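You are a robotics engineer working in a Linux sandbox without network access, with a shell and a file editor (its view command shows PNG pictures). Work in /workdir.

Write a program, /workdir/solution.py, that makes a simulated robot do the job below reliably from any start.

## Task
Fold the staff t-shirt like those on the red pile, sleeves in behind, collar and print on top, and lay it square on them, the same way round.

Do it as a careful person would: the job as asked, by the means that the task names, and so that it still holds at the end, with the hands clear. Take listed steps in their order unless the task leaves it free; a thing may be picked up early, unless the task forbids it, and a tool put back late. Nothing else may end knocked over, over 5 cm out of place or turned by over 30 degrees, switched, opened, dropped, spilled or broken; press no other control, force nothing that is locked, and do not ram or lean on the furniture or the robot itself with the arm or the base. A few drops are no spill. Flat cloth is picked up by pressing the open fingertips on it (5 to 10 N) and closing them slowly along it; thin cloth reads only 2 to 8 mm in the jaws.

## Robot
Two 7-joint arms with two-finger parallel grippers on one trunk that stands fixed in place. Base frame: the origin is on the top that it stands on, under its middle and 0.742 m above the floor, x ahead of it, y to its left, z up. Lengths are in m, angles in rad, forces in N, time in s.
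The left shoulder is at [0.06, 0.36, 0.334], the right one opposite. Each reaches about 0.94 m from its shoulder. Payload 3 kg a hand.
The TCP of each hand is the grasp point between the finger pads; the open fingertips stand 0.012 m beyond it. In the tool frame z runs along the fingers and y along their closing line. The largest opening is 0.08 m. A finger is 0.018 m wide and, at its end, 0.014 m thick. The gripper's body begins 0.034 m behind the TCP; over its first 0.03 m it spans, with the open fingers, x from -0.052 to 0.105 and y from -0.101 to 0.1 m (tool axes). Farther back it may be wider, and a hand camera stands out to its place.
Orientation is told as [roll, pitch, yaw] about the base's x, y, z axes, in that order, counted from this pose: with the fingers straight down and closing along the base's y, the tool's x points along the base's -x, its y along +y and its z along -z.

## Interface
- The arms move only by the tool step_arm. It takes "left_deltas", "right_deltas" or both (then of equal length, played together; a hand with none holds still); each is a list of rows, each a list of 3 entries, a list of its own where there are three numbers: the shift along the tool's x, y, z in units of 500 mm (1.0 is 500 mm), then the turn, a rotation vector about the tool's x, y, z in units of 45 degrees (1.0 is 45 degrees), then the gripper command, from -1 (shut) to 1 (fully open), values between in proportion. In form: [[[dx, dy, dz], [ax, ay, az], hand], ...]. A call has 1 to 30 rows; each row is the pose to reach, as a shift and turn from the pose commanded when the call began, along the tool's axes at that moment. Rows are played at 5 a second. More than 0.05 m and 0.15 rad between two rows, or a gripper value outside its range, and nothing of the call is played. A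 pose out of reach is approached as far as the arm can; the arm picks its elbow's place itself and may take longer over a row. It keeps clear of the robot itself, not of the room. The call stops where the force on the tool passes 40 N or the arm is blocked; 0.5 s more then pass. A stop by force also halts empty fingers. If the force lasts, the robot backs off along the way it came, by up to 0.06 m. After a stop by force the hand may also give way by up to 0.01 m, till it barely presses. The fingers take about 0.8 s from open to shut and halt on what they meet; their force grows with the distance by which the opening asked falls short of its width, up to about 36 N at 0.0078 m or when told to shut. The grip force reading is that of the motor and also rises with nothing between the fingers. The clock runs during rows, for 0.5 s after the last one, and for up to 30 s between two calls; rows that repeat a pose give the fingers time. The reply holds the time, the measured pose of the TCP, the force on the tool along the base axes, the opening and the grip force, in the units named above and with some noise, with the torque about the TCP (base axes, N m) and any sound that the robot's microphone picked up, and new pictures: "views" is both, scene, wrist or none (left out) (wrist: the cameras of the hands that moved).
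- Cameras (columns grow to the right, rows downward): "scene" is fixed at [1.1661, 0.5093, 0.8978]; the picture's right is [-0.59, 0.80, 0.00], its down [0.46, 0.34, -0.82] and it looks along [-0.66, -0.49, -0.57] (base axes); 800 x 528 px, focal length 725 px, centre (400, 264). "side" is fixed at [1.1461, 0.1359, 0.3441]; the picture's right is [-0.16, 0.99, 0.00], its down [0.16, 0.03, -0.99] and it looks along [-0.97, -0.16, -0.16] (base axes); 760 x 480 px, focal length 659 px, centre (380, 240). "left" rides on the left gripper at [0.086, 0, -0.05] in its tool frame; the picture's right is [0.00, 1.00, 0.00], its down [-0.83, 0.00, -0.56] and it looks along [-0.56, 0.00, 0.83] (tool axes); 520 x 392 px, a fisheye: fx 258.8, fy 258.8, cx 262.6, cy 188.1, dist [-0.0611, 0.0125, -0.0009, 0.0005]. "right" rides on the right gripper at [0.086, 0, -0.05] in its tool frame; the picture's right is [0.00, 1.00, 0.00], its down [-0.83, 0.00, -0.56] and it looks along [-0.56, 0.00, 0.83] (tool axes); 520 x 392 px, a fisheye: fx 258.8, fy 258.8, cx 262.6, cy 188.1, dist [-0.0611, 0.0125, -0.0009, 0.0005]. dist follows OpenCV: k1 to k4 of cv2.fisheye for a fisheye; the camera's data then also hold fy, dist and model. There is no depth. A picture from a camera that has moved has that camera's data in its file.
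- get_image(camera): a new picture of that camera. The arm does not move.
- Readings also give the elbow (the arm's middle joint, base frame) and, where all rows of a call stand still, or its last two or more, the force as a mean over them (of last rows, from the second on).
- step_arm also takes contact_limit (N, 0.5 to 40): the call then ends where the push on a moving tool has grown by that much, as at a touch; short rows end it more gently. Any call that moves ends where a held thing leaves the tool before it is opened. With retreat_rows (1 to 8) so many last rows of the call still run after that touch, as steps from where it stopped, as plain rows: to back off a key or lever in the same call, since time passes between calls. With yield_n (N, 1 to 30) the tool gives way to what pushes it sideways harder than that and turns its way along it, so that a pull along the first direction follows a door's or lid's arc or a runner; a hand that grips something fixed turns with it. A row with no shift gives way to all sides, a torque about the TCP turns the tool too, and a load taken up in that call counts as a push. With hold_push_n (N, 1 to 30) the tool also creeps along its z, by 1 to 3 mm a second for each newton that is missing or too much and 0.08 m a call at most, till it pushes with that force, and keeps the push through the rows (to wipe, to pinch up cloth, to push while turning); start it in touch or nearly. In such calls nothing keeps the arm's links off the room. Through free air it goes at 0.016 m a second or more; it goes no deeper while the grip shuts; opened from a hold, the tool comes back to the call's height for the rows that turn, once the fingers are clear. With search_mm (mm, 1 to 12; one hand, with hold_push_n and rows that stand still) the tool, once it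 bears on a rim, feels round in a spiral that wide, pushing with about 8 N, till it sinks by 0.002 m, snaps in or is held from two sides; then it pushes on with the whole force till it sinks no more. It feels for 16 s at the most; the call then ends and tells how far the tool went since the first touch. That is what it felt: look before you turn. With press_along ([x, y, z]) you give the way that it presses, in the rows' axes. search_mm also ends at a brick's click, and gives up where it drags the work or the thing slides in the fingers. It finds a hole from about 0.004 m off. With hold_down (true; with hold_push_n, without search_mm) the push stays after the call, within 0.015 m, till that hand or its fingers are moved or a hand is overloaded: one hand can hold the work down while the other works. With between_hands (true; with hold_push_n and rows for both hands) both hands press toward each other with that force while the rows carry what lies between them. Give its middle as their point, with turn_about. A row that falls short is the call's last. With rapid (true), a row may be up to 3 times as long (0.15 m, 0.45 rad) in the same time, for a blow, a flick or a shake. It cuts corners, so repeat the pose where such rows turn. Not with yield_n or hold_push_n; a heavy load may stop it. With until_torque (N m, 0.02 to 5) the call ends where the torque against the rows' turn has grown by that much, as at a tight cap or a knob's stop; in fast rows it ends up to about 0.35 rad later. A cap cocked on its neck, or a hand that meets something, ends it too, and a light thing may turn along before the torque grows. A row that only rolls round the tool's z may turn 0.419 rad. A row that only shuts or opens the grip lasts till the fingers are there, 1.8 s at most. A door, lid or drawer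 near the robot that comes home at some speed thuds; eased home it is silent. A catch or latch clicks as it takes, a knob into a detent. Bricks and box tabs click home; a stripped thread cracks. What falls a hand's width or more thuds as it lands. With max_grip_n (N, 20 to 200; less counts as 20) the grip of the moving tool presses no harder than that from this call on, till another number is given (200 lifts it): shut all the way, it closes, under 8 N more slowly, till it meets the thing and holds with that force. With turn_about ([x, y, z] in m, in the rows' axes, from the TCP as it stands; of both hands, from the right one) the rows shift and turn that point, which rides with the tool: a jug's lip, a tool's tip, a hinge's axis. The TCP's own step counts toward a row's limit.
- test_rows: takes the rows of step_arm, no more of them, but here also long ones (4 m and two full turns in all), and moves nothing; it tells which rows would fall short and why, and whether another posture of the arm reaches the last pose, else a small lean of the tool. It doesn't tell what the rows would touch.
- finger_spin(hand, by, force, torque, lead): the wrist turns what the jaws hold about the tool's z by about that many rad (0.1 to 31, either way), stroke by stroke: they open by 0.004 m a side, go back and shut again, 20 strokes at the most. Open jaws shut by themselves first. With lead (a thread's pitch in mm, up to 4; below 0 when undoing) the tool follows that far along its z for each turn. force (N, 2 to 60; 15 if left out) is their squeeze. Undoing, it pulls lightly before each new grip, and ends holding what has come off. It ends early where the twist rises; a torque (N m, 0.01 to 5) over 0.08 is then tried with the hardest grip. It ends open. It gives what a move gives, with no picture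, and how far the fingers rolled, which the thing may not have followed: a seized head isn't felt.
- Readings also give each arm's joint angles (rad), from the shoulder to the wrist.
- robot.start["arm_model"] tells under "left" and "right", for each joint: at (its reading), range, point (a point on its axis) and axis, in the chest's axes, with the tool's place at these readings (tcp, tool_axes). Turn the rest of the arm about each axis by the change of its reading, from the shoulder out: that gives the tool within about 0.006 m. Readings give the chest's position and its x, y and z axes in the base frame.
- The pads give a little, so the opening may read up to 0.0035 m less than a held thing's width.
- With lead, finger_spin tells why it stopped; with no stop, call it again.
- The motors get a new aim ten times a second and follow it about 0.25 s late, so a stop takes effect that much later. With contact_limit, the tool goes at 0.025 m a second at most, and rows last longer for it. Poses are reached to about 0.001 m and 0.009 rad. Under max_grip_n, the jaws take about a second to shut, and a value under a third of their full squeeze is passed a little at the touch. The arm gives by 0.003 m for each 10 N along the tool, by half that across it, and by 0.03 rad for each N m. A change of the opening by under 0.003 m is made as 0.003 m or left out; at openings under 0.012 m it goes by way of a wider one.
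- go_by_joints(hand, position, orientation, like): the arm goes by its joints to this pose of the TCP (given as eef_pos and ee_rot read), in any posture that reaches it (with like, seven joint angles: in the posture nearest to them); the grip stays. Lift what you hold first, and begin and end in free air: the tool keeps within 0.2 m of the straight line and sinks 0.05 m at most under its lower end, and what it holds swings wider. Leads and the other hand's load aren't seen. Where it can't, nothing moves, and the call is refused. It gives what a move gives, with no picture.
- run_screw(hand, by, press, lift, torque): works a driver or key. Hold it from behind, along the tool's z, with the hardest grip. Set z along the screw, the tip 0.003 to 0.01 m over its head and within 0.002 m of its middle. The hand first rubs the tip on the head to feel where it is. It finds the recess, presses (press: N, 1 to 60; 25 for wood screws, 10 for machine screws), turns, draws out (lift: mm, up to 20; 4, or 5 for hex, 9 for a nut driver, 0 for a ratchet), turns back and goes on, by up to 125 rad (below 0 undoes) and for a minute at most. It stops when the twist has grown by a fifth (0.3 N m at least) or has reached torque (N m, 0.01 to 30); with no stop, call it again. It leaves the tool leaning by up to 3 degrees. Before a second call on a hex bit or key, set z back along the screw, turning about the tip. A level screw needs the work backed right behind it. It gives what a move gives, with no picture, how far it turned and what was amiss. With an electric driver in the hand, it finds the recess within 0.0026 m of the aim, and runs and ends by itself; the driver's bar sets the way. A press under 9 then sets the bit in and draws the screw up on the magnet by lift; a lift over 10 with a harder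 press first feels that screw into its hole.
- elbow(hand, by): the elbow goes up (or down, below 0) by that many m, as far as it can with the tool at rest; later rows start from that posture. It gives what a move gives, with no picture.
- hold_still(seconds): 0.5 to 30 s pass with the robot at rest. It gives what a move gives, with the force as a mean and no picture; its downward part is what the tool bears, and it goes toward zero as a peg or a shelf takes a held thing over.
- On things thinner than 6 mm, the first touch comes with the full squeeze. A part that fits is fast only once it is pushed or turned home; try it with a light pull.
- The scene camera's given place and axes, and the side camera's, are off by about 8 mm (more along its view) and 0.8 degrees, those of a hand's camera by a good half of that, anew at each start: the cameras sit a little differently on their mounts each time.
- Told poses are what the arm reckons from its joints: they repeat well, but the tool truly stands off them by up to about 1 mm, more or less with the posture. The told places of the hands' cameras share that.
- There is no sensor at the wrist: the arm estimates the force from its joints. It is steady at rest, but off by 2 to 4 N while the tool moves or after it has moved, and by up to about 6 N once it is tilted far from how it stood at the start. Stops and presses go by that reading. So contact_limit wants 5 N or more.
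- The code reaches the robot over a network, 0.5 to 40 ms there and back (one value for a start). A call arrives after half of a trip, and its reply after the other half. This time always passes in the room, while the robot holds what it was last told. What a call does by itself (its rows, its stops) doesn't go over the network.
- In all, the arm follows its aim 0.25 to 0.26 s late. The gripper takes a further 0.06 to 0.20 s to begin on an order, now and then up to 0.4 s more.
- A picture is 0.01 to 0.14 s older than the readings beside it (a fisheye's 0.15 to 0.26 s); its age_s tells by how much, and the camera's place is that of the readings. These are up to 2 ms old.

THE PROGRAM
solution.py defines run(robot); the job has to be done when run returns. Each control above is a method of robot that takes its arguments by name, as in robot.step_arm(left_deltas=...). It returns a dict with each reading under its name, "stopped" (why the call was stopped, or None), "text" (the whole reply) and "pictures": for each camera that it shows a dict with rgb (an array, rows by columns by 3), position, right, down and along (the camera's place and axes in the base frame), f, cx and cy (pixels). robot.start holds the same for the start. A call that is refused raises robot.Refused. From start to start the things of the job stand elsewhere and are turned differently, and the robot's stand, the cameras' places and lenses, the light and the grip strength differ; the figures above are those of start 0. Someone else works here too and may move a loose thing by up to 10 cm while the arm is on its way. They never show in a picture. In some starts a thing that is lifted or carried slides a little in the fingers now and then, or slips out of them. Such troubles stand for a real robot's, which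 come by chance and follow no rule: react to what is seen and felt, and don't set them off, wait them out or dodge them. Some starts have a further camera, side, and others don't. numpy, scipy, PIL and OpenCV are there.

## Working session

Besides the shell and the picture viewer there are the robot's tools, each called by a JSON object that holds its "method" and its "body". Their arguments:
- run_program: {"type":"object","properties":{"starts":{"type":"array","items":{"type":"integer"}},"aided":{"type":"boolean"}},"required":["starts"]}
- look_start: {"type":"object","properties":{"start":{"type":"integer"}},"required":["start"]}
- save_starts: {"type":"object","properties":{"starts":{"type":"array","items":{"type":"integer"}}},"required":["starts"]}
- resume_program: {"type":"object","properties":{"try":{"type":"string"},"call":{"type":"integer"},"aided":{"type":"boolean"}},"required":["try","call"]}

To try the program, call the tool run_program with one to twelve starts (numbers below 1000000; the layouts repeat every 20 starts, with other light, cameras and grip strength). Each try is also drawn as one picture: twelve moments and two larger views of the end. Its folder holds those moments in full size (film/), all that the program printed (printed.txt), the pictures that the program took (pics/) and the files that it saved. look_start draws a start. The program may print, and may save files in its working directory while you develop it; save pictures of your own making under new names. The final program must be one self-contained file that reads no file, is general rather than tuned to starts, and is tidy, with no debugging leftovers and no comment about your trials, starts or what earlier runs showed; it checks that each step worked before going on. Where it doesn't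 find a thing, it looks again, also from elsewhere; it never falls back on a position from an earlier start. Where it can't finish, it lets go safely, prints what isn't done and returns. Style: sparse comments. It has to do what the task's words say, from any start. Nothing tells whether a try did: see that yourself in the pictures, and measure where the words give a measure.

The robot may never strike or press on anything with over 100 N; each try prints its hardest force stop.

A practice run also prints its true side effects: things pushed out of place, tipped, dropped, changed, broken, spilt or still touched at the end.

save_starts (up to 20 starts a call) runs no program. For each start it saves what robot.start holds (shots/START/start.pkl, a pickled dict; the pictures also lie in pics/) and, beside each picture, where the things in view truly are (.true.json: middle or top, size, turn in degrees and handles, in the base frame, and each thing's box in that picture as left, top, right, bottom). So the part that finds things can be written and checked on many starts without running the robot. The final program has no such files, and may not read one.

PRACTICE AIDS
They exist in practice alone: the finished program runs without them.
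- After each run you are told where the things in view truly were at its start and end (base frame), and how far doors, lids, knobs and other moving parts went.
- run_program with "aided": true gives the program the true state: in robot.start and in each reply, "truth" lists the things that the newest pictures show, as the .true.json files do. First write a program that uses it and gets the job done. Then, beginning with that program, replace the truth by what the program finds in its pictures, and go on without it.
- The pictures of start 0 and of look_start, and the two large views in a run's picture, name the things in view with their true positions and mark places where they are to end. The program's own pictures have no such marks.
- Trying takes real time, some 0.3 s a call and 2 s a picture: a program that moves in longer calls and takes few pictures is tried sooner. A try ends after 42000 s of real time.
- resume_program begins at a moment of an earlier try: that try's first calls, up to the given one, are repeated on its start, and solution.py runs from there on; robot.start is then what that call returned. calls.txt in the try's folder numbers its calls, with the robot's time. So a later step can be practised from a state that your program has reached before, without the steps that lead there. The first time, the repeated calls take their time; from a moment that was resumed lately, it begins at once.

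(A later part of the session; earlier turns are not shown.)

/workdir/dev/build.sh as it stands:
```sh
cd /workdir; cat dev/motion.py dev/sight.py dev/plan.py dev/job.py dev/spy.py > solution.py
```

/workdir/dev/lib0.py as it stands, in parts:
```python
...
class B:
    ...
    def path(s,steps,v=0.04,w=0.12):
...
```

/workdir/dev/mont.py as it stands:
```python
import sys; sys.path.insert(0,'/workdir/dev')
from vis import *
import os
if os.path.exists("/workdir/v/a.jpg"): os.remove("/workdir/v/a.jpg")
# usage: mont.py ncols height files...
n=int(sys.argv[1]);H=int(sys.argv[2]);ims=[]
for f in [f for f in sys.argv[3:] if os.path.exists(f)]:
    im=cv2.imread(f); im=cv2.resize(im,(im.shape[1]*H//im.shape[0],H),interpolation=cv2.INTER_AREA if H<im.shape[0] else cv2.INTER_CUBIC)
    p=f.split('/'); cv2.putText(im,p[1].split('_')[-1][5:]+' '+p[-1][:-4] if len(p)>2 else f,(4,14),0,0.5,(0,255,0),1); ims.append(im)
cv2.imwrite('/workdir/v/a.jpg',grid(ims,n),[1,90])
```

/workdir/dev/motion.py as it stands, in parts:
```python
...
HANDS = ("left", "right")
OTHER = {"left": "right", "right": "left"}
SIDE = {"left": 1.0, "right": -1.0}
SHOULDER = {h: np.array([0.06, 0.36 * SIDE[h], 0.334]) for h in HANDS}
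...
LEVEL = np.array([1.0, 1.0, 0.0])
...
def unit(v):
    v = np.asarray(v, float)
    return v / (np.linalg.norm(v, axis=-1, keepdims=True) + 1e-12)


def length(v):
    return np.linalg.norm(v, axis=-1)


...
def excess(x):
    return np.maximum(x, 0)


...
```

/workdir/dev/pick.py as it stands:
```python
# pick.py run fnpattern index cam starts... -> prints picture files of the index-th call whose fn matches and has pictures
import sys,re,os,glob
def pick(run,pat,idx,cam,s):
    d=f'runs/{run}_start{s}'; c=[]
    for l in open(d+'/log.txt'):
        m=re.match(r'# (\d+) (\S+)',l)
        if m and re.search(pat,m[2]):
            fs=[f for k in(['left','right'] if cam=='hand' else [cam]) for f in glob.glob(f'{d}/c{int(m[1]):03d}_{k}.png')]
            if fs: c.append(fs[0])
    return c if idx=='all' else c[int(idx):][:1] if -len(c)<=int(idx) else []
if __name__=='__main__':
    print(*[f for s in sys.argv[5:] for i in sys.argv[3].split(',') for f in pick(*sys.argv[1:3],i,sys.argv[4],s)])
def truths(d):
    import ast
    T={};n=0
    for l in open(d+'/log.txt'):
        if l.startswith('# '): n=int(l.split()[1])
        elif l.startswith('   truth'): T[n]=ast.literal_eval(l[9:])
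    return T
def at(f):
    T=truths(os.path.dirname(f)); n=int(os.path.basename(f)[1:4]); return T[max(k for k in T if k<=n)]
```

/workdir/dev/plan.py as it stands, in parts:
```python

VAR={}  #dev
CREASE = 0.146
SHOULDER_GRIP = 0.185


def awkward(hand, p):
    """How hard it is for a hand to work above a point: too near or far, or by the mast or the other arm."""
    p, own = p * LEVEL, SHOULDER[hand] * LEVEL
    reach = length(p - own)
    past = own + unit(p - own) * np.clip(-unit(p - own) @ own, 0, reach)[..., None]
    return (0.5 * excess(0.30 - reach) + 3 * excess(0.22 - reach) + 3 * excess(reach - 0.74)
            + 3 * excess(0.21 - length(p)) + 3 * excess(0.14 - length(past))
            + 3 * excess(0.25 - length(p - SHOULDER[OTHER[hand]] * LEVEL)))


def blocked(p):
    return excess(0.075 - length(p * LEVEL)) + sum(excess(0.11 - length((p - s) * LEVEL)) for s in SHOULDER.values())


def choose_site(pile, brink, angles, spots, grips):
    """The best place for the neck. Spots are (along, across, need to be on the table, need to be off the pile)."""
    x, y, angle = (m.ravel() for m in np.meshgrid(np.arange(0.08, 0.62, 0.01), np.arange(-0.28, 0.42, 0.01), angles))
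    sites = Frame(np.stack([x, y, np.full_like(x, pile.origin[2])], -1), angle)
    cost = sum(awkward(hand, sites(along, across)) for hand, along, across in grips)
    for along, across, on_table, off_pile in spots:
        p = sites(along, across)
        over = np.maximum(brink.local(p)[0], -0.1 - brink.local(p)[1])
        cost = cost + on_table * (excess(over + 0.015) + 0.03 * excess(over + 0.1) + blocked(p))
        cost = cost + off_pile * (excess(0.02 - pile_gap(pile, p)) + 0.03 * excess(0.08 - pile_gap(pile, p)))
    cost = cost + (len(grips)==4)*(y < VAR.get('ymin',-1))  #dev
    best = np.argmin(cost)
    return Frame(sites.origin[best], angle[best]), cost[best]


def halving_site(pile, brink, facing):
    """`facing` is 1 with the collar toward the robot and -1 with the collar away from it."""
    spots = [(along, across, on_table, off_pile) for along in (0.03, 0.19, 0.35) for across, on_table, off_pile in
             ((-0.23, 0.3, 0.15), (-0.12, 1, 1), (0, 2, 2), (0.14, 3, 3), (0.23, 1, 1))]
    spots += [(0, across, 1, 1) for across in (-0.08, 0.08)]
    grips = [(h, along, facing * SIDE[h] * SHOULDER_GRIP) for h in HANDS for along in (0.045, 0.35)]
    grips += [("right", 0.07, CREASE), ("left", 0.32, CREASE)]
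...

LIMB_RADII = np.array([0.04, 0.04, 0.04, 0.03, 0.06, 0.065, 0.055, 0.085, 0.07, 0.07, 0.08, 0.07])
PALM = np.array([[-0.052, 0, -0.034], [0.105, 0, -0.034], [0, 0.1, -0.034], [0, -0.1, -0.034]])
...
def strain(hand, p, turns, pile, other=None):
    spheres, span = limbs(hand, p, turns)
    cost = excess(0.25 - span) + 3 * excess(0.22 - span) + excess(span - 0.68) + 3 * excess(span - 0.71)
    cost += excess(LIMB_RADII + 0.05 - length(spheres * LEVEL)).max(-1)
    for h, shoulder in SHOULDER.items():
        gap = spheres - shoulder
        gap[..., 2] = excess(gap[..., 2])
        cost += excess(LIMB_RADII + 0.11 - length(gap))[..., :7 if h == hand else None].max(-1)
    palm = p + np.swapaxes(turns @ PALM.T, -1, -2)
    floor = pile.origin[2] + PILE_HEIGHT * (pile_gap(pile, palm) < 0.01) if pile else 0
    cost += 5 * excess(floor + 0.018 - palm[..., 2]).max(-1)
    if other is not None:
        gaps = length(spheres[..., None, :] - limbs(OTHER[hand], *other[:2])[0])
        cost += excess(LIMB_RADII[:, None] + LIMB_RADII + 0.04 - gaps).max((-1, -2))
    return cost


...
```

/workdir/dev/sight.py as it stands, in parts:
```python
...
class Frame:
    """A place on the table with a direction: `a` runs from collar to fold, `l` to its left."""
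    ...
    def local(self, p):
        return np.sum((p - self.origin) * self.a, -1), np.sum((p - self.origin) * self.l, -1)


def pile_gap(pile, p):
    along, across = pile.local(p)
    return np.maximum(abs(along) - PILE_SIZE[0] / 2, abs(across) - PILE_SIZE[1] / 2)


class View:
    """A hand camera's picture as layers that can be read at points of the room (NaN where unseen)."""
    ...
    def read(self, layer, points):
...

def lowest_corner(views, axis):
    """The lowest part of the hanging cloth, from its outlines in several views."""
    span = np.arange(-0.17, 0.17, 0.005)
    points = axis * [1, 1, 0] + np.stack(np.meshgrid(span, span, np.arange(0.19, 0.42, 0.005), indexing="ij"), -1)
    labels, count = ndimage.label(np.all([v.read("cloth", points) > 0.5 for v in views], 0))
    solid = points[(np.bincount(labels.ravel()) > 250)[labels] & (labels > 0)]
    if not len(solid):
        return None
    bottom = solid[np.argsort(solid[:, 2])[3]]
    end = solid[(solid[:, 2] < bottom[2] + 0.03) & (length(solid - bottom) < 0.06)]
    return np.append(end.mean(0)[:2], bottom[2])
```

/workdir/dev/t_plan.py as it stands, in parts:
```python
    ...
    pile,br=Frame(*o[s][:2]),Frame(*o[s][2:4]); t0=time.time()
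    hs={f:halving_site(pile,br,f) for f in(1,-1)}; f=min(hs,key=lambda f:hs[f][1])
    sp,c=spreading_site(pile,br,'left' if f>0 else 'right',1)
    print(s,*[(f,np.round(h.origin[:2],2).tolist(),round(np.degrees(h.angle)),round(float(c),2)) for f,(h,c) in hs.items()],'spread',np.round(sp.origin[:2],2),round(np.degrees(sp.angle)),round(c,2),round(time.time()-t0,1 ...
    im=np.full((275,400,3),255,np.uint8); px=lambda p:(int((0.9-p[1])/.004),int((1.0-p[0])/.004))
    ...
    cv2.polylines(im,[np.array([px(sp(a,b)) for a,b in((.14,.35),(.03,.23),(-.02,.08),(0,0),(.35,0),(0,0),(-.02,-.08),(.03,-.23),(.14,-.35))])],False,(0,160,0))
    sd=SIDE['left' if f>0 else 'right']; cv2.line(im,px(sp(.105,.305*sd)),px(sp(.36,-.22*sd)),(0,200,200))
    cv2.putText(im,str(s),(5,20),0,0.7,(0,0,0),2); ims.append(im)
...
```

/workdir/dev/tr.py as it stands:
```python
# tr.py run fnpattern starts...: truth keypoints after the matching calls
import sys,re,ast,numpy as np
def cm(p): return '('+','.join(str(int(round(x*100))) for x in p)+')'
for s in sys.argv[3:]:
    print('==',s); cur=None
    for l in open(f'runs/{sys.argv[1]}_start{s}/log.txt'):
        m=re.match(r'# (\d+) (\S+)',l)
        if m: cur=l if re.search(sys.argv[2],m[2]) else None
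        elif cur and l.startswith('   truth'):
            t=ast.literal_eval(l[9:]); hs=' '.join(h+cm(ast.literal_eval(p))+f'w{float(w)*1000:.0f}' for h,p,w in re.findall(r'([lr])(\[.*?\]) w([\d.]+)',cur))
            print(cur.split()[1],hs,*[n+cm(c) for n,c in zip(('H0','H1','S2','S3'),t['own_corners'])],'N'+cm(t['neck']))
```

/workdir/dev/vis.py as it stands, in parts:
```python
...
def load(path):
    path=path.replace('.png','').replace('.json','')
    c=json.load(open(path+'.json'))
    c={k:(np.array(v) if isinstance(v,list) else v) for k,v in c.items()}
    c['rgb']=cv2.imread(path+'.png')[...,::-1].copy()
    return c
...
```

```bash
cd /workdir && python3 dev/tr.py 013 take_lowest 12 7 17 4 14 | cut -c1-140; python3 dev/mont.py 6 260 $(python3 dev/pick.py 013 take_lowest all right 12 7 17 4) $(python3 dev/pick.py 013 take_lowest all left 9 13)
```

```text
== 12
7 r(38,-22,28)w80 H0(50,2,30) H1(38,-1,51) S2(38,-1,104) S3(37,-2,40) N(35,7,74)
8 r(56,-12,28)w80 H0(49,3,30) H1(38,-2,51) S2(38,-1,104) S3(37,-2,40) N(35,7,74)
9 r(49,-19,28)w80 H0(49,3,30) H1(38,-2,51) S2(38,-1,104) S3(37,-2,40) N(34,7,74)
10 r(42,-3,38)w80 H0(49,6,31) H1(38,-2,52) S2(38,-1,104) S3(37,-2,40) N(35,7,74)
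11 r(42,-3,38)w2 H0(47,3,30) H1(37,-2,52) S2(38,-1,104) S3(36,-2,40) N(35,8,74)
11 r(42,-3,38)w2 H0(42,-50,54) H1(34,-20,20) S2(22,21,56) S3(36,-36,24) N(28,0,30)
11 r(42,-3,38)w2 H0(24,-37,68) H1(32,-31,32) S2(10,17,34) S3(21,-34,38) N(18,-14,24)
11 r(42,-3,38)w2 H0(50,-30,37) H1(53,-25,4) S2(36,24,3) S3(44,-25,7) N(35,-9,0)
== 7
7 r(39,-22,28)w80 H0(48,-1,32) H1(40,1,54) S2(38,-3,103) S3(40,3,42) N(34,4,76)
8 r(57,-12,28)w80 H0(48,-1,32) H1(40,1,54) S2(38,-2,103) S3(40,3,42) N(35,5,76)
9 r(49,-19,28)w80 H0(48,-1,32) H1(40,1,54) S2(38,-2,103) S3(40,3,42) N(35,4,76)
10 r(44,-2,39)w80 H0(46,1,32) H1(40,1,54) S2(38,-2,103) S3(40,3,42) N(34,5,76)
11 r(44,-2,39)w3 H0(43,-1,32) H1(39,1,54) S2(38,-2,103) S3(39,3,42) N(34,5,76)
11 r(44,-2,39)w3 H0(39,-50,62) H1(35,-27,31) S2(22,21,56) S3(34,-32,20) N(27,3,30)
11 r(44,-2,39)w3 H0(20,-29,73) H1(14,-26,40) S2(10,18,34) S3(17,-17,30) N(19,-7,18)
11 r(44,-2,39)w3 H0(46,-22,42) H1(42,-22,9) S2(36,25,3) S3(41,-14,1) N(30,-4,0)
== 17
8 r(39,-22,28)w80 H0(49,-2,32) H1(37,1,53) S2(36,-1,103) S3(33,0,42) N(44,7,75)
9 r(57,-12,28)w80 H0(49,-2,32) H1(37,1,53) S2(36,-1,103) S3(33,0,42) N(44,6,75)
10 r(49,-19,28)w80 H0(49,-2,32) H1(37,1,53) S2(36,-1,103) S3(33,0,42) N(44,6,75)
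11 r(45,-2,37)w80 H0(48,0,32) H1(37,1,53) S2(36,-1,103) S3(33,0,42) N(44,7,75)
12 r(45,-2,37)w4 H0(45,-1,31) H1(37,1,53) S2(36,-1,103) S3(33,-1,42) N(44,7,75)
12 r(45,-2,37)w4 H0(41,-49,63) H1(36,-26,29) S2(22,22,57) S3(33,-31,19) N(27,4,29)
12 r(45,-2,37)w4 H0(24,-39,74) H1(25,-34,37) S2(10,18,35) S3(27,-34,28) N(20,-8,18)
== 4
7 r(39,-22,28)w80 H0(47,0,31) H1(37,0,53) S2(37,0,103) S3(35,0,41) N(45,8,75)
8 r(57,-12,28)w80 H0(47,1,31) H1(37,0,53) S2(37,0,103) S3(35,0,41) N(45,8,75)
9 r(49,-19,28)w80 H0(47,1,31) H1(37,0,53) S2(37,0,103) S3(35,0,41) N(45,8,75)
10 r(46,2,34)w80 H0(46,3,31) H1(36,0,53) S2(37,0,103) S3(35,0,41) N(45,8,75)
11 r(46,2,34)w3 H0(46,2,31) H1(36,0,53) S2(37,0,103) S3(35,0,41) N(45,8,75)
11 r(46,2,34)w3 H0(40,-47,63) H1(34,-23,25) S2(22,22,58) S3(34,-29,16) N(28,5,28)
11 r(46,2,34)w3 H0(25,-41,60) H1(27,-32,18) S2(10,18,36) S3(23,-38,11) N(18,-2,10)
== 14
7 r(39,-22,28)w80 H0(47,3,30) H1(36,-2,52) S2(38,-1,104) S3(35,-2,41) N(40,8,74)
8 r(57,-12,28)w80 H0(46,3,30) H1(36,-3,52) S2(38,-1,104) S3(35,-3,41) N(40,8,74)
9 r(49,-19,28)w80 H0(46,3,30) H1(36,-3,52) S2(38,-1,104) S3(35,-3,41) N(40,8,74)
10 r(45,3,33)w80 H0(46,5,30) H1(36,-3,52) S2(38,-1,104) S3(34,-3,41) N(40,8,74)
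11 r(45,3,33)w3 H0(46,4,31) H1(36,-3,52) S2(38,-1,104) S3(34,-3,41) N(40,8,74)
11 r(45,3,33)w3 H0(41,-46,63) H1(34,-23,25) S2(22,21,56) S3(34,-29,16) N(28,6,28)
11 r(45,3,33)w3 H0(21,-23,88) H1(16,-24,46) S2(10,17,34) S3(13,-19,39) N(21,-11,24)
11 r(45,3,33)w3 H0(47,-16,57) H1(45,-19,12) S2(36,24,3) S3(40,-14,6) N(40,-4,0)
```

View /workdir/v/a.jpg

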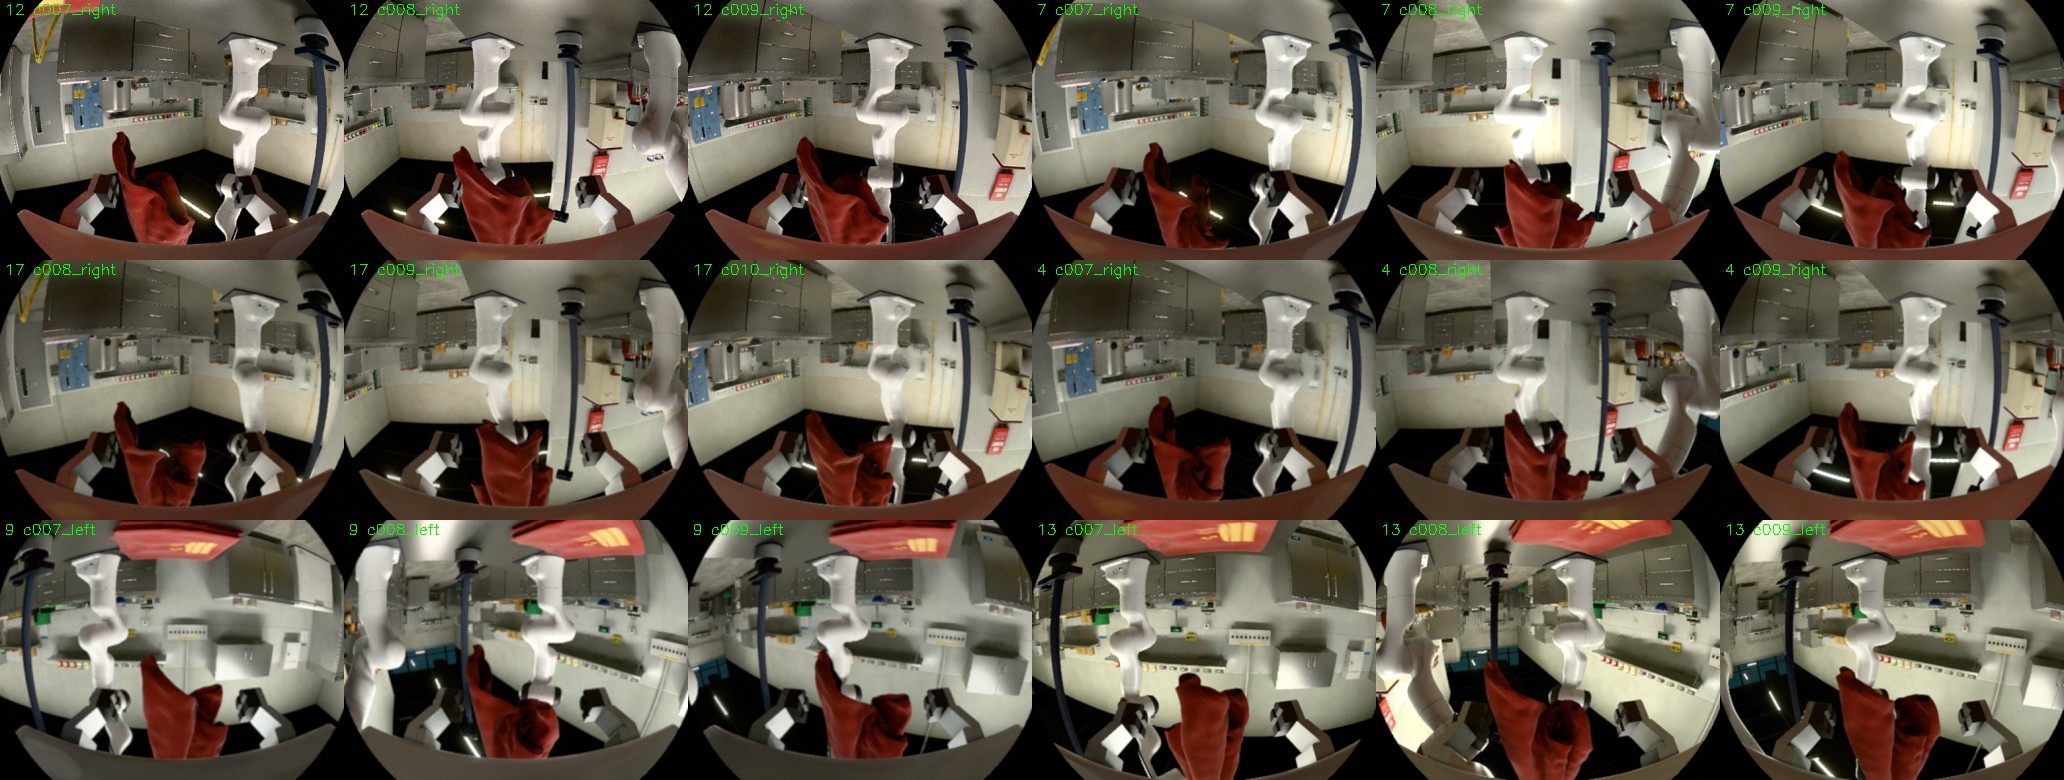

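```bash
cd /workdir && python3 - <<'EOF'
s=open('dev/sight.py').read()
i=s.index('def lowest_corner')
s=s[:i]+'''def lowest_corner(views, centre):
    """The lowest part of the hanging cloth near a point, from its outlines in several views."""
    span = np.arange(-0.17, 0.17, 0.005)
    points = centre + np.stack(np.meshgrid(span, span, span[12:], indexing="ij"), -1)
    seen = np.array([v.read("cloth", points) for v in views])
    labels, _ = ndimage.label(~(seen < 0.4).any(0) & ((seen >= 0.4).sum(0) >= 2), np.ones((3, 3, 3)))
    solid = points[(np.bincount(labels.ravel()) > 250)[labels] & (seen >= 0.4).all(0)]
    if len(solid) < 50:
        return None
    bottom = solid[np.argsort(solid[:, 2])[3]]
    end = solid[(solid[:, 2] < bottom[2] + 0.03) & (length(solid - bottom) < 0.06)]
    return np.append(end.mean(0)[:2], bottom[2])
'''
open('dev/sight.py','w').write(s)
EOF
cat > dev/t_low.py <<'EOF'
import sys,glob,time; sys.path.insert(0,'dev')
from vis import *; from pick import *
exec(''.join(open(f'dev/{n}.py').read() for n in('motion','sight')))
for run in sys.argv[1:]:
  for d in sorted(glob.glob(f'runs/{run}_start*')):
    fs=pick(run,'take_lowest','all','hand',d[14:])[:3]
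    if len(fs)<3: continue
    t=time.time(); c=lowest_corner([View(load(f)) for f in fs],np.array([.38,0,.3])); H=np.array(at(fs[2])['own_corners'][0])
    print(d[5:],H,None if c is None else np.round((c-H)*100,1),round(time.time()-t,1))
EOF
python3 dev/t_low.py 012 013
```

```text
012_start12 [0.329 0.024 0.261] [ 1.2 -0.8  0.4] 0.2
012_start13 [0.343 0.094 0.285] [ 0.4 -0.3  1. ] 0.2
012_start14 [0.402 0.076 0.265] [-0.8 -1.8  0. ] 0.2
012_start15 [0.352 0.064 0.274] [ 0.7 -1.6  0.6] 0.2
012_start16 [0.332 0.009 0.263] [ 0.8 -0.9  0.2] 0.2
012_start17 [0.326 0.04  0.276] [ 3.  -3.6 -0.6] 0.2
012_start4 [0.372 0.071 0.264] [ 0.  -1.9 -0.4] 0.2
012_start5 [0.35  0.051 0.28 ] [ 3.8 -2.1  0.5] 0.2
012_start6 [0.324 0.077 0.279] [-0.3 -0.7  1.1] 0.2
012_start7 [0.402 0.041 0.273] [0.1 0.3 0.2] 0.2
012_start8 [0.414 0.067 0.264] [ 0.  -0.2 -0.4] 0.2
012_start9 [0.365 0.091 0.289] [ 0.2 -0.9 -0.4] 0.2
013_start12 [0.487 0.032 0.304] [-0.4 -0.5  0.1] 0.2
013_start13 [0.374 0.11  0.294] [ 0.4 -0.1  0.6] 0.2
013_start14 [0.465 0.029 0.304] [-0.6 -0.8  0.1] 0.2
013_start16 [0.451 0.065 0.297] [-1.  -1.4 -0.2] 0.2
013_start17 [ 0.486 -0.02   0.317] [-0.8  1.  -0.2] 0.2
013_start19 [0.323 0.079 0.291] [ 0.7 -0.8  0.4] 0.2
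013_start4 [0.473 0.007 0.314] [ -4.6 -13.    0.1] 0.2
013_start6 [0.299 0.006 0.278] [ 0.5 -0.4  0.7] 0.2
013_start7 [ 0.483 -0.009  0.322] [-0.6  0.5 -0.2] 0.2
013_start8 [0.323 0.009 0.27 ] [-0.3  0.1  0.5] 0.2
013_start9 [0.344 0.081 0.291] [ 0.4 -1.  -0.1] 0.2
```

```bash
cd /workdir && python3 - <<'EOF'
s=open('dev/sight.py').read()
i=s.index('def lowest_corner')
s=s[:i]+'''def lowest_corner(views, centre):
    """The lowest part of the hanging cloth near a point, from its outlines in several views."""
    span = np.arange(-0.17, 0.17, 0.005)
    points = centre + np.stack(np.meshgrid(span, span, span[12:], indexing="ij"), -1)
    labels, _ = ndimage.label(np.all([v.read("cloth", points) > 0.4 for v in views], 0), np.ones((3, 3, 3)))
    solid = points[(np.bincount(labels.ravel()) > 150)[labels] & (labels > 0)]
    if not len(solid):
        return None
    bottom = solid[np.argsort(solid[:, 2])[3]]
    end = solid[(solid[:, 2] < bottom[2] + 0.03) & (length(solid - bottom) < 0.06)]
    print(np.sort(np.bincount(labels.ravel()))[::-1][1:5],end=' ')
    return np.append(end.mean(0)[:2], bottom[2])
'''
open('dev/sight.py','w').write(s)
EOF
python3 dev/t_low.py 012 013; sed -i '/print(np.sort(np.bincount/d' dev/sight.py
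```

```text
[22490     1] 012_start12 [0.329 0.024 0.261] [ 1.2 -0.8  0.4] 0.2
[13096] 012_start13 [0.343 0.094 0.285] [ 0.4 -0.3  1. ] 0.2
[20052     7     1     1] 012_start14 [0.402 0.076 0.265] [-0.8 -1.8  0. ] 0.2
[19512     1] 012_start15 [0.352 0.064 0.274] [ 0.7 -1.6  0.6] 0.2
[22622] 012_start16 [0.332 0.009 0.263] [ 0.8 -0.9  0.2] 0.2
[26105     1] 012_start17 [0.326 0.04  0.276] [ 3.  -3.6 -0.6] 0.3
[22659    38] 012_start4 [0.372 0.071 0.264] [-0.  -1.8 -0.4] 0.2
[16615     1] 012_start5 [0.35  0.051 0.28 ] [ 3.8 -2.1  0.5] 0.2
[13430    18     1     1] 012_start6 [0.324 0.077 0.279] [-0.3 -0.7  1.1] 0.2
[13429     1     1] 012_start7 [0.402 0.041 0.273] [0.1 0.3 0.2] 0.2
[22357] 012_start8 [0.414 0.067 0.264] [ 0.  -0.2 -0.4] 0.2
[14428] 012_start9 [0.365 0.091 0.289] [ 0.2 -0.9 -0.4] 0.2
[7155  203] 013_start12 [0.487 0.032 0.304] [-0.4 -0.5  0.1] 0.2
[11698] 013_start13 [0.374 0.11  0.294] [ 0.4 -0.1  0.6] 0.3
[7683    1] 013_start14 [0.465 0.029 0.304] [-0.6 -0.8  0.1] 0.2
[8102    1    1] 013_start16 [0.451 0.065 0.297] [-1.  -1.5 -0.2] 0.2
[6113  103    5    2] 013_start17 [ 0.486 -0.02   0.317] [-2.9 -0.2  2.8] 0.2
[11220     1] 013_start19 [0.323 0.079 0.291] [ 0.7 -0.8  0.4] 0.3
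[5617   16    3] 013_start4 [0.473 0.007 0.314] [-0.7  0.2  0.1] 0.2
[11666    23    10] 013_start6 [0.299 0.006 0.278] [ 0.5 -0.4  0.7] 0.2
[4412    2    2    1] 013_start7 [ 0.483 -0.009  0.322] [-0.6  0.7 -0.2] 0.2
[13205     7     3     2] 013_start8 [0.323 0.009 0.27 ] [-0.5 -0.2  0.5] 0.2
[12334     2     1] 013_start9 [0.344 0.081 0.291] [ 0.4 -1.  -0.1] 0.2
```

```bash
cd /workdir && cp -r dev dev_012 && python3 - <<'EOF'
s=open('dev/plan.py').read()
i=s.index('LIMB_RADII =')
s='''

VAR={}  #dev
CREASE = 0.146
SHOULDER_GRIP = 0.185


def awkward(hand, p, mast=0.21):
    """How hard it is for a hand to work above a point: too near or far, or by the mast or the other arm."""
    p, own = p * LEVEL, SHOULDER[hand] * LEVEL
    reach = length(p - own)
    past = own + unit(p - own) * np.clip(-unit(p - own) @ own, 0, reach)[..., None]
    return (0.5 * excess(0.30 - reach) + 3 * excess(0.23 - reach) + 3 * excess(reach - 0.74)
            + 3 * excess(mast - length(p)) + 3 * excess(0.14 - length(past))
            + 3 * excess(0.25 - length(p - SHOULDER[OTHER[hand]] * LEVEL)))


def blocked(p):
    return excess(0.075 - length(p * LEVEL)) + sum(excess(0.11 - length((p - s) * LEVEL)) for s in SHOULDER.values())


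def overhang(brink, p):
    over = np.maximum(brink.local(p)[0], -0.1 - brink.local(p)[1])
    return excess(over + 0.015) + 0.03 * excess(over + 0.1) + blocked(p)


def overlap(pile, p):
    return excess(0.02 - pile_gap(pile, p)) + 0.03 * excess(0.08 - pile_gap(pile, p))


def best_site(cost, degrees, height):
    x, y, angle = (m.ravel() for m in np.meshgrid(np.arange(0.08, 0.62, 0.01), np.arange(-0.28, 0.42, 0.01),
                                                  np.radians(np.arange(*degrees, 5.0))))
    sites = Frame(np.stack([x, y, np.full_like(x, height)], -1), angle)
    costs = cost(sites)
    return Frame(sites.origin[costs.argmin()], angle[costs.argmin()]), costs.min()


def halving_site(pile, brink, facing):
    """Where the neck is to lie; `facing` is 1 with the collar toward the robot and -1 with it away."""
    def cost(site):
        total = awkward("right", site(0.07, CREASE)) + awkward("left", site(0.32, CREASE))
        total += sum(awkward(h, site(along, facing * SIDE[h] * SHOULDER_GRIP)) for h in HANDS for along in (0.045, 0.35))
        total += sum(overhang(brink, site(0, across)) + overlap(pile, site(0, across)) for across in (-0.08, 0.08))
        for across, on_table, off_pile in ((-0.23, 0.3, 0.15), (-0.12, 1, 1), (0, 2, 2), (0.14, 3, 3), (0.23, 1, 1)):
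            for p in (site(along, across) for along in (0.03, 0.19, 0.355)):
                total += on_table * overhang(brink, p) + off_pile * overlap(pile, p)
        return total

    return best_site(cost, (-10, 71) if facing > 0 else (140, 206), pile.origin[2])


def spreading_site(pile, brink, holder):
    """Where the neck is to land, and the way of the sweep, with the sleeve held on the sweep's left."""
    taker = OTHER[holder]

    def cost(site):
        total = awkward(holder, site(0.11, 0.17)) + awkward(taker, site(0, -0.18)) + awkward(taker, site(0.3, -0.33))
        total += sum(0.5 * awkward(holder, site(*p), mast=0.165) for p in ((-0.11, 0.2), (-0.03, 0.215), (0.17, 0.25)))
        total += sum(blocked(site(-0.14, across)) for across in np.linspace(-0.4, 0.1, 11))
        for p in ((-0.03, -0.23), (-0.04, -0.15), (-0.05, -0.06), (0, 0.09), (0.08, 0.2), (0.14, 0.17)):
            total += 2 * overhang(brink, site(*p)) + 2 * overlap(pile, site(*p))
        for p in ((0.17, 0.27), (0.21, 0.1), (0.25, -0.05), (0.28, -0.2), (0.32, -0.33), (0.03, -0.33)):
            total += 0.4 * overhang(brink, site(*p))
        return total + 0.1 * overlap(pile, site(0.06, -0.3)) + 0.3 * overlap(pile, site(0.17, 0.29))

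    return best_site(cost, (-10, 51) if holder == "left" else (165, 211), pile.origin[2])


'''+s[i:]
s=s.replace("cost += excess(LIMB_RADII[:, None] + LIMB_RADII + 0.04 - gaps).max((-1, -2))","cost += 1.5 * excess(LIMB_RADII[:, None] + LIMB_RADII + 0.06 - gaps).max((-1, -2))")
open('dev/plan.py','w').write(s)
t=open('dev/t_plan.py').read()
t=t.replace("spreading_site(pile,br,'left' if f>0 else 'right',1)","spreading_site(pile,br,'left' if f>0 else 'right'); c2=spreading_site(pile,br,'left' if f<0 else 'right')[1]; run=sp; sp=Frame(run(.013,.005),run.angle-.29)")
t=t.replace("np.round(sp.origin[:2],2),round(np.degrees(sp.angle)),round(c,2),","np.round(run.origin[:2],2),round(np.degrees(run.angle)),round(c,2),round(c2,2),")
t=t.replace("sd=SIDE['left' if f>0 else 'right']; cv2.line(im,px(sp(.105,.305*sd)),px(sp(.36,-.22*sd)),(0,200,200))","cv2.polylines(im,[np.array([px(run(*p)) for p in((-.11,-.42),(-.11,.2),(.17,.25),(.35,-.33))])],False,(0,200,200))")
t=t.replace("f=min(hs,key=lambda f:hs[f][1])","f=1 if br.angle>.4 else -1")
open('dev/t_plan.py','w').write(t)
EOF
python3 dev/t_plan.py
```

```text
0 (1, [0.22, 0.04], 5, 0.25) (-1, [0.55, 0.26], 170, 0.18) spread [0.39 0.41] 185 0.01 0.04 1.1
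1 (1, [0.19, 0.12], -10, 0.17) (-1, [0.56, 0.25], 170, 0.1) spread [0.32 0.38] -10 0.01 0.0 1.1
2 (1, [0.29, -0.25], 45, 0.21) (-1, [0.48, 0.11], 205, 0.45) spread [ 0.32 -0.16] 15 0.07 0.09 1.1
3 (1, [0.22, 0.0], 10, 0.08) (-1, [0.56, 0.21], 165, 0.16) spread [0.39 0.41] 185 0.0 0.04 1.2
4 (1, [0.25, -0.27], 35, 0.25) (-1, [0.53, 0.05], 195, 0.44) spread [ 0.29 -0.09] 10 0.1 0.1 1.2
5 (1, [0.3, -0.22], 45, 0.05) (-1, [0.55, -0.12], 155, 0.12) spread [ 0.31 -0.1 ] 15 0.02 0.09 1.2
6 (1, [0.25, -0.01], 45, 0.24) (-1, [0.56, 0.22], 165, 0.22) spread [0.39 0.41] 185 0.01 0.06 1.3
7 (1, [0.32, -0.24], 65, 0.05) (-1, [0.54, -0.09], 160, 0.14) spread [ 0.31 -0.09] 15 0.01 0.09 1.2
8 (1, [0.19, -0.04], 25, 0.06) (-1, [0.56, 0.25], 170, 0.12) spread [0.39 0.39] 180 0.0 0.02 1.3
9 (1, [0.21, 0.2], -10, 0.08) (-1, [0.57, 0.19], 165, 0.06) spread [0.32 0.4 ] -10 0.01 0.0 1.2
10 (1, [0.3, -0.23], 50, 0.17) (-1, [0.53, -0.06], 165, 0.27) spread [ 0.31 -0.17] 10 0.06 0.09 1.2
11 (1, [0.21, 0.08], 0, 0.2) (-1, [0.56, 0.25], 170, 0.16) spread [0.39 0.41] 185 0.0 0.04 1.2
12 (1, [0.31, -0.26], 60, 0.21) (-1, [0.41, 0.16], 205, 0.43) spread [ 0.31 -0.1 ] 15 0.06 0.09 1.2
13 (1, [0.21, 0.2], -10, 0.31) (-1, [0.56, 0.3], 175, 0.16) spread [0.39 0.41] 185 0.0 0.03 1.2
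14 (1, [0.25, -0.18], 30, 0.21) (-1, [0.54, 0.09], 200, 0.3) spread [ 0.28 -0.05] 15 0.06 0.09 1.2
15 (1, [0.18, 0.09], -10, 0.32) (-1, [0.55, 0.26], 170, 0.23) spread [0.39 0.41] 185 0.01 0.07 1.2
16 (1, [0.29, -0.19], 40, 0.24) (-1, [0.54, 0.13], 205, 0.35) spread [ 0.29 -0.1 ] 10 0.06 0.09 1.2
17 (1, [0.32, -0.24], 65, 0.2) (-1, [0.53, -0.06], 165, 0.31) spread [ 0.28 -0.05] 15 0.08 0.09 1.3
18 (1, [0.23, -0.1], 25, 0.04) (-1, [0.55, 0.13], 205, 0.09) spread [ 0.3  -0.03] 5 0.05 0.07 1.2
19 (1, [0.27, 0.18], -10, 0.04) (-1, [0.61, 0.21], 165, 0.02) spread [0.4 0.3] 165 0.0 0.0 1.2
```

View /workdir/v/a.jpg

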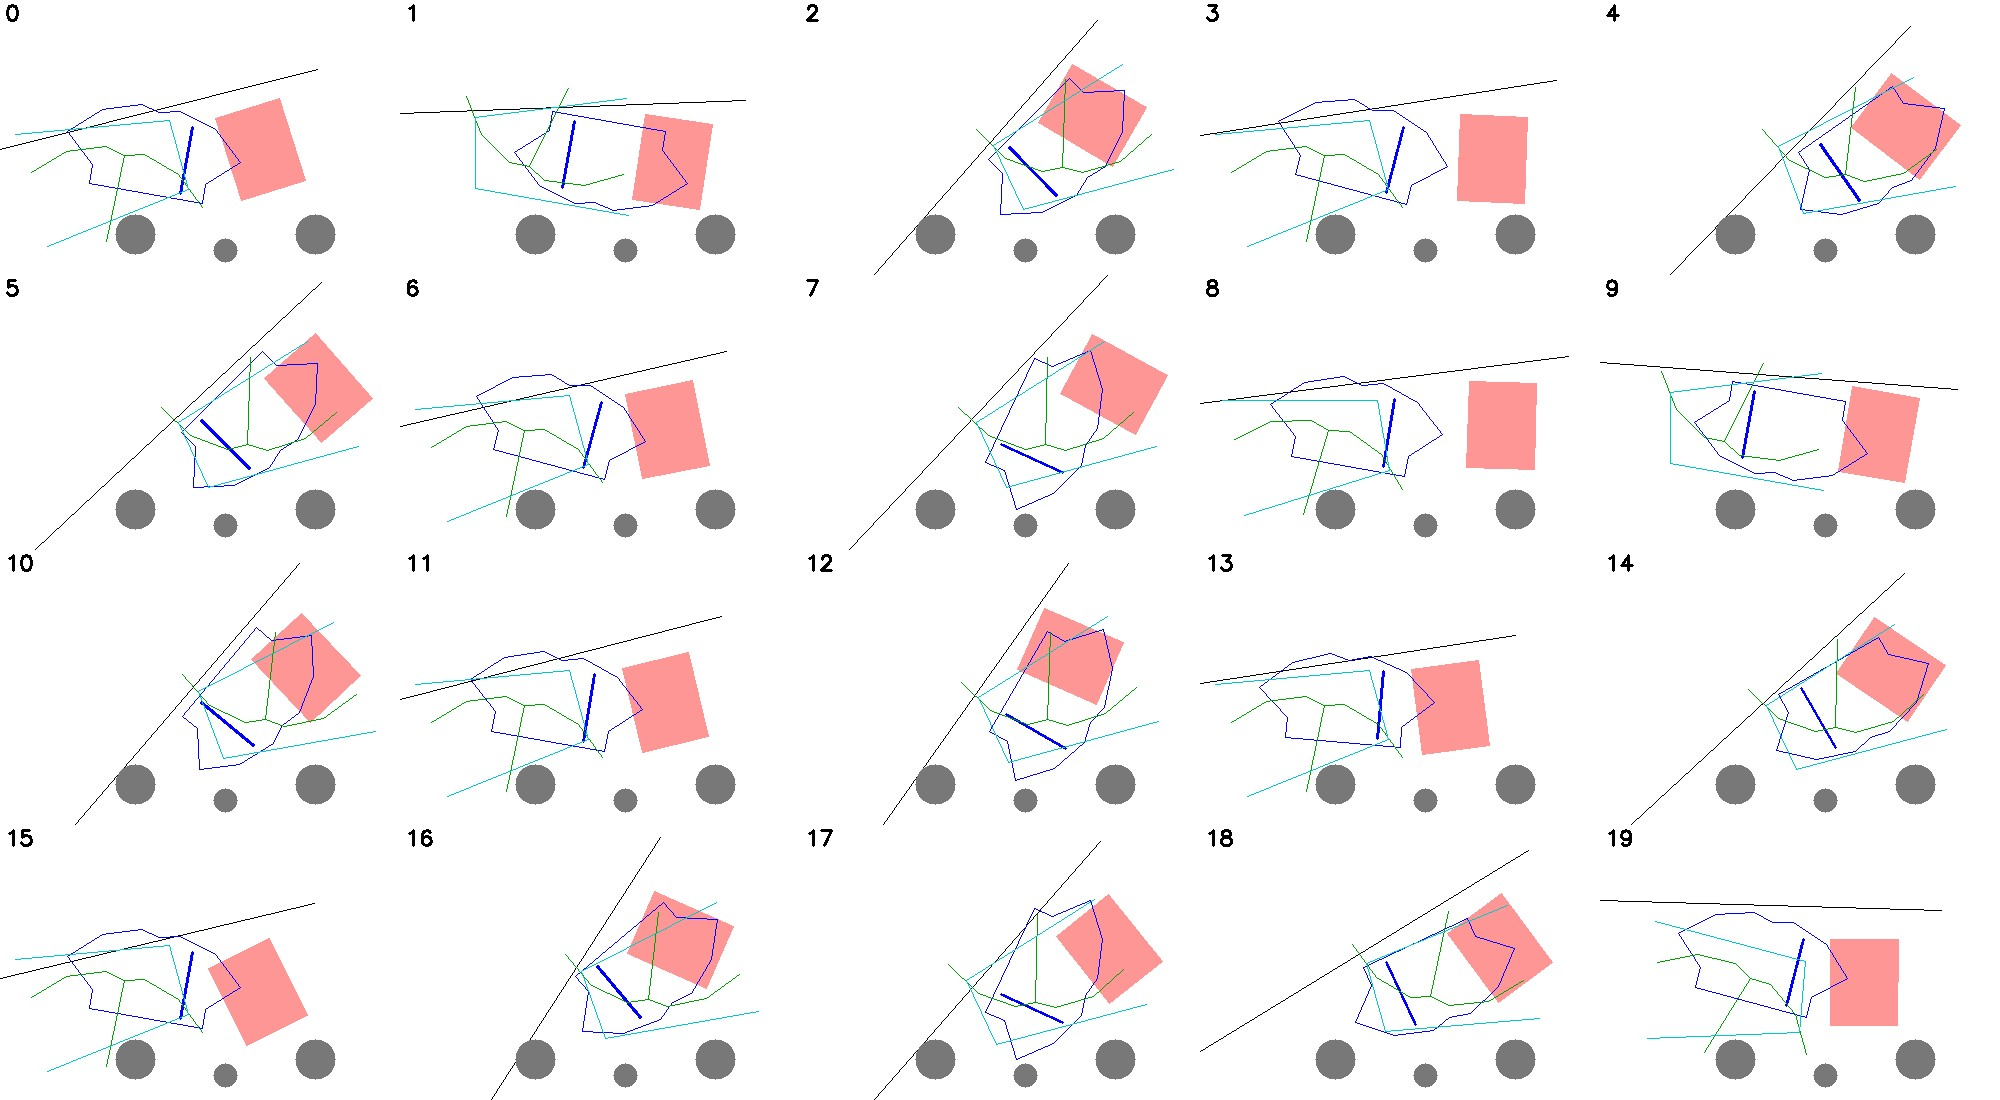

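```bash
cd /workdir && python3 dev/mont.py 4 390 runs/012_start6/c002_left.png runs/012_start15/c002_left.png runs/012_start9/c002_left.png runs/012_start15/c011_right.png runs/012_start12/c038_left.png runs/012_start12/c038_right.png runs/012_start12/c027_left.png runs/012_start12/c027_right.png; ls runs/012_start15/c01*right.png
```

```text
runs/012_start15/c010_right.png
runs/012_start15/c011_right.png
runs/012_start15/c012_right.png
```

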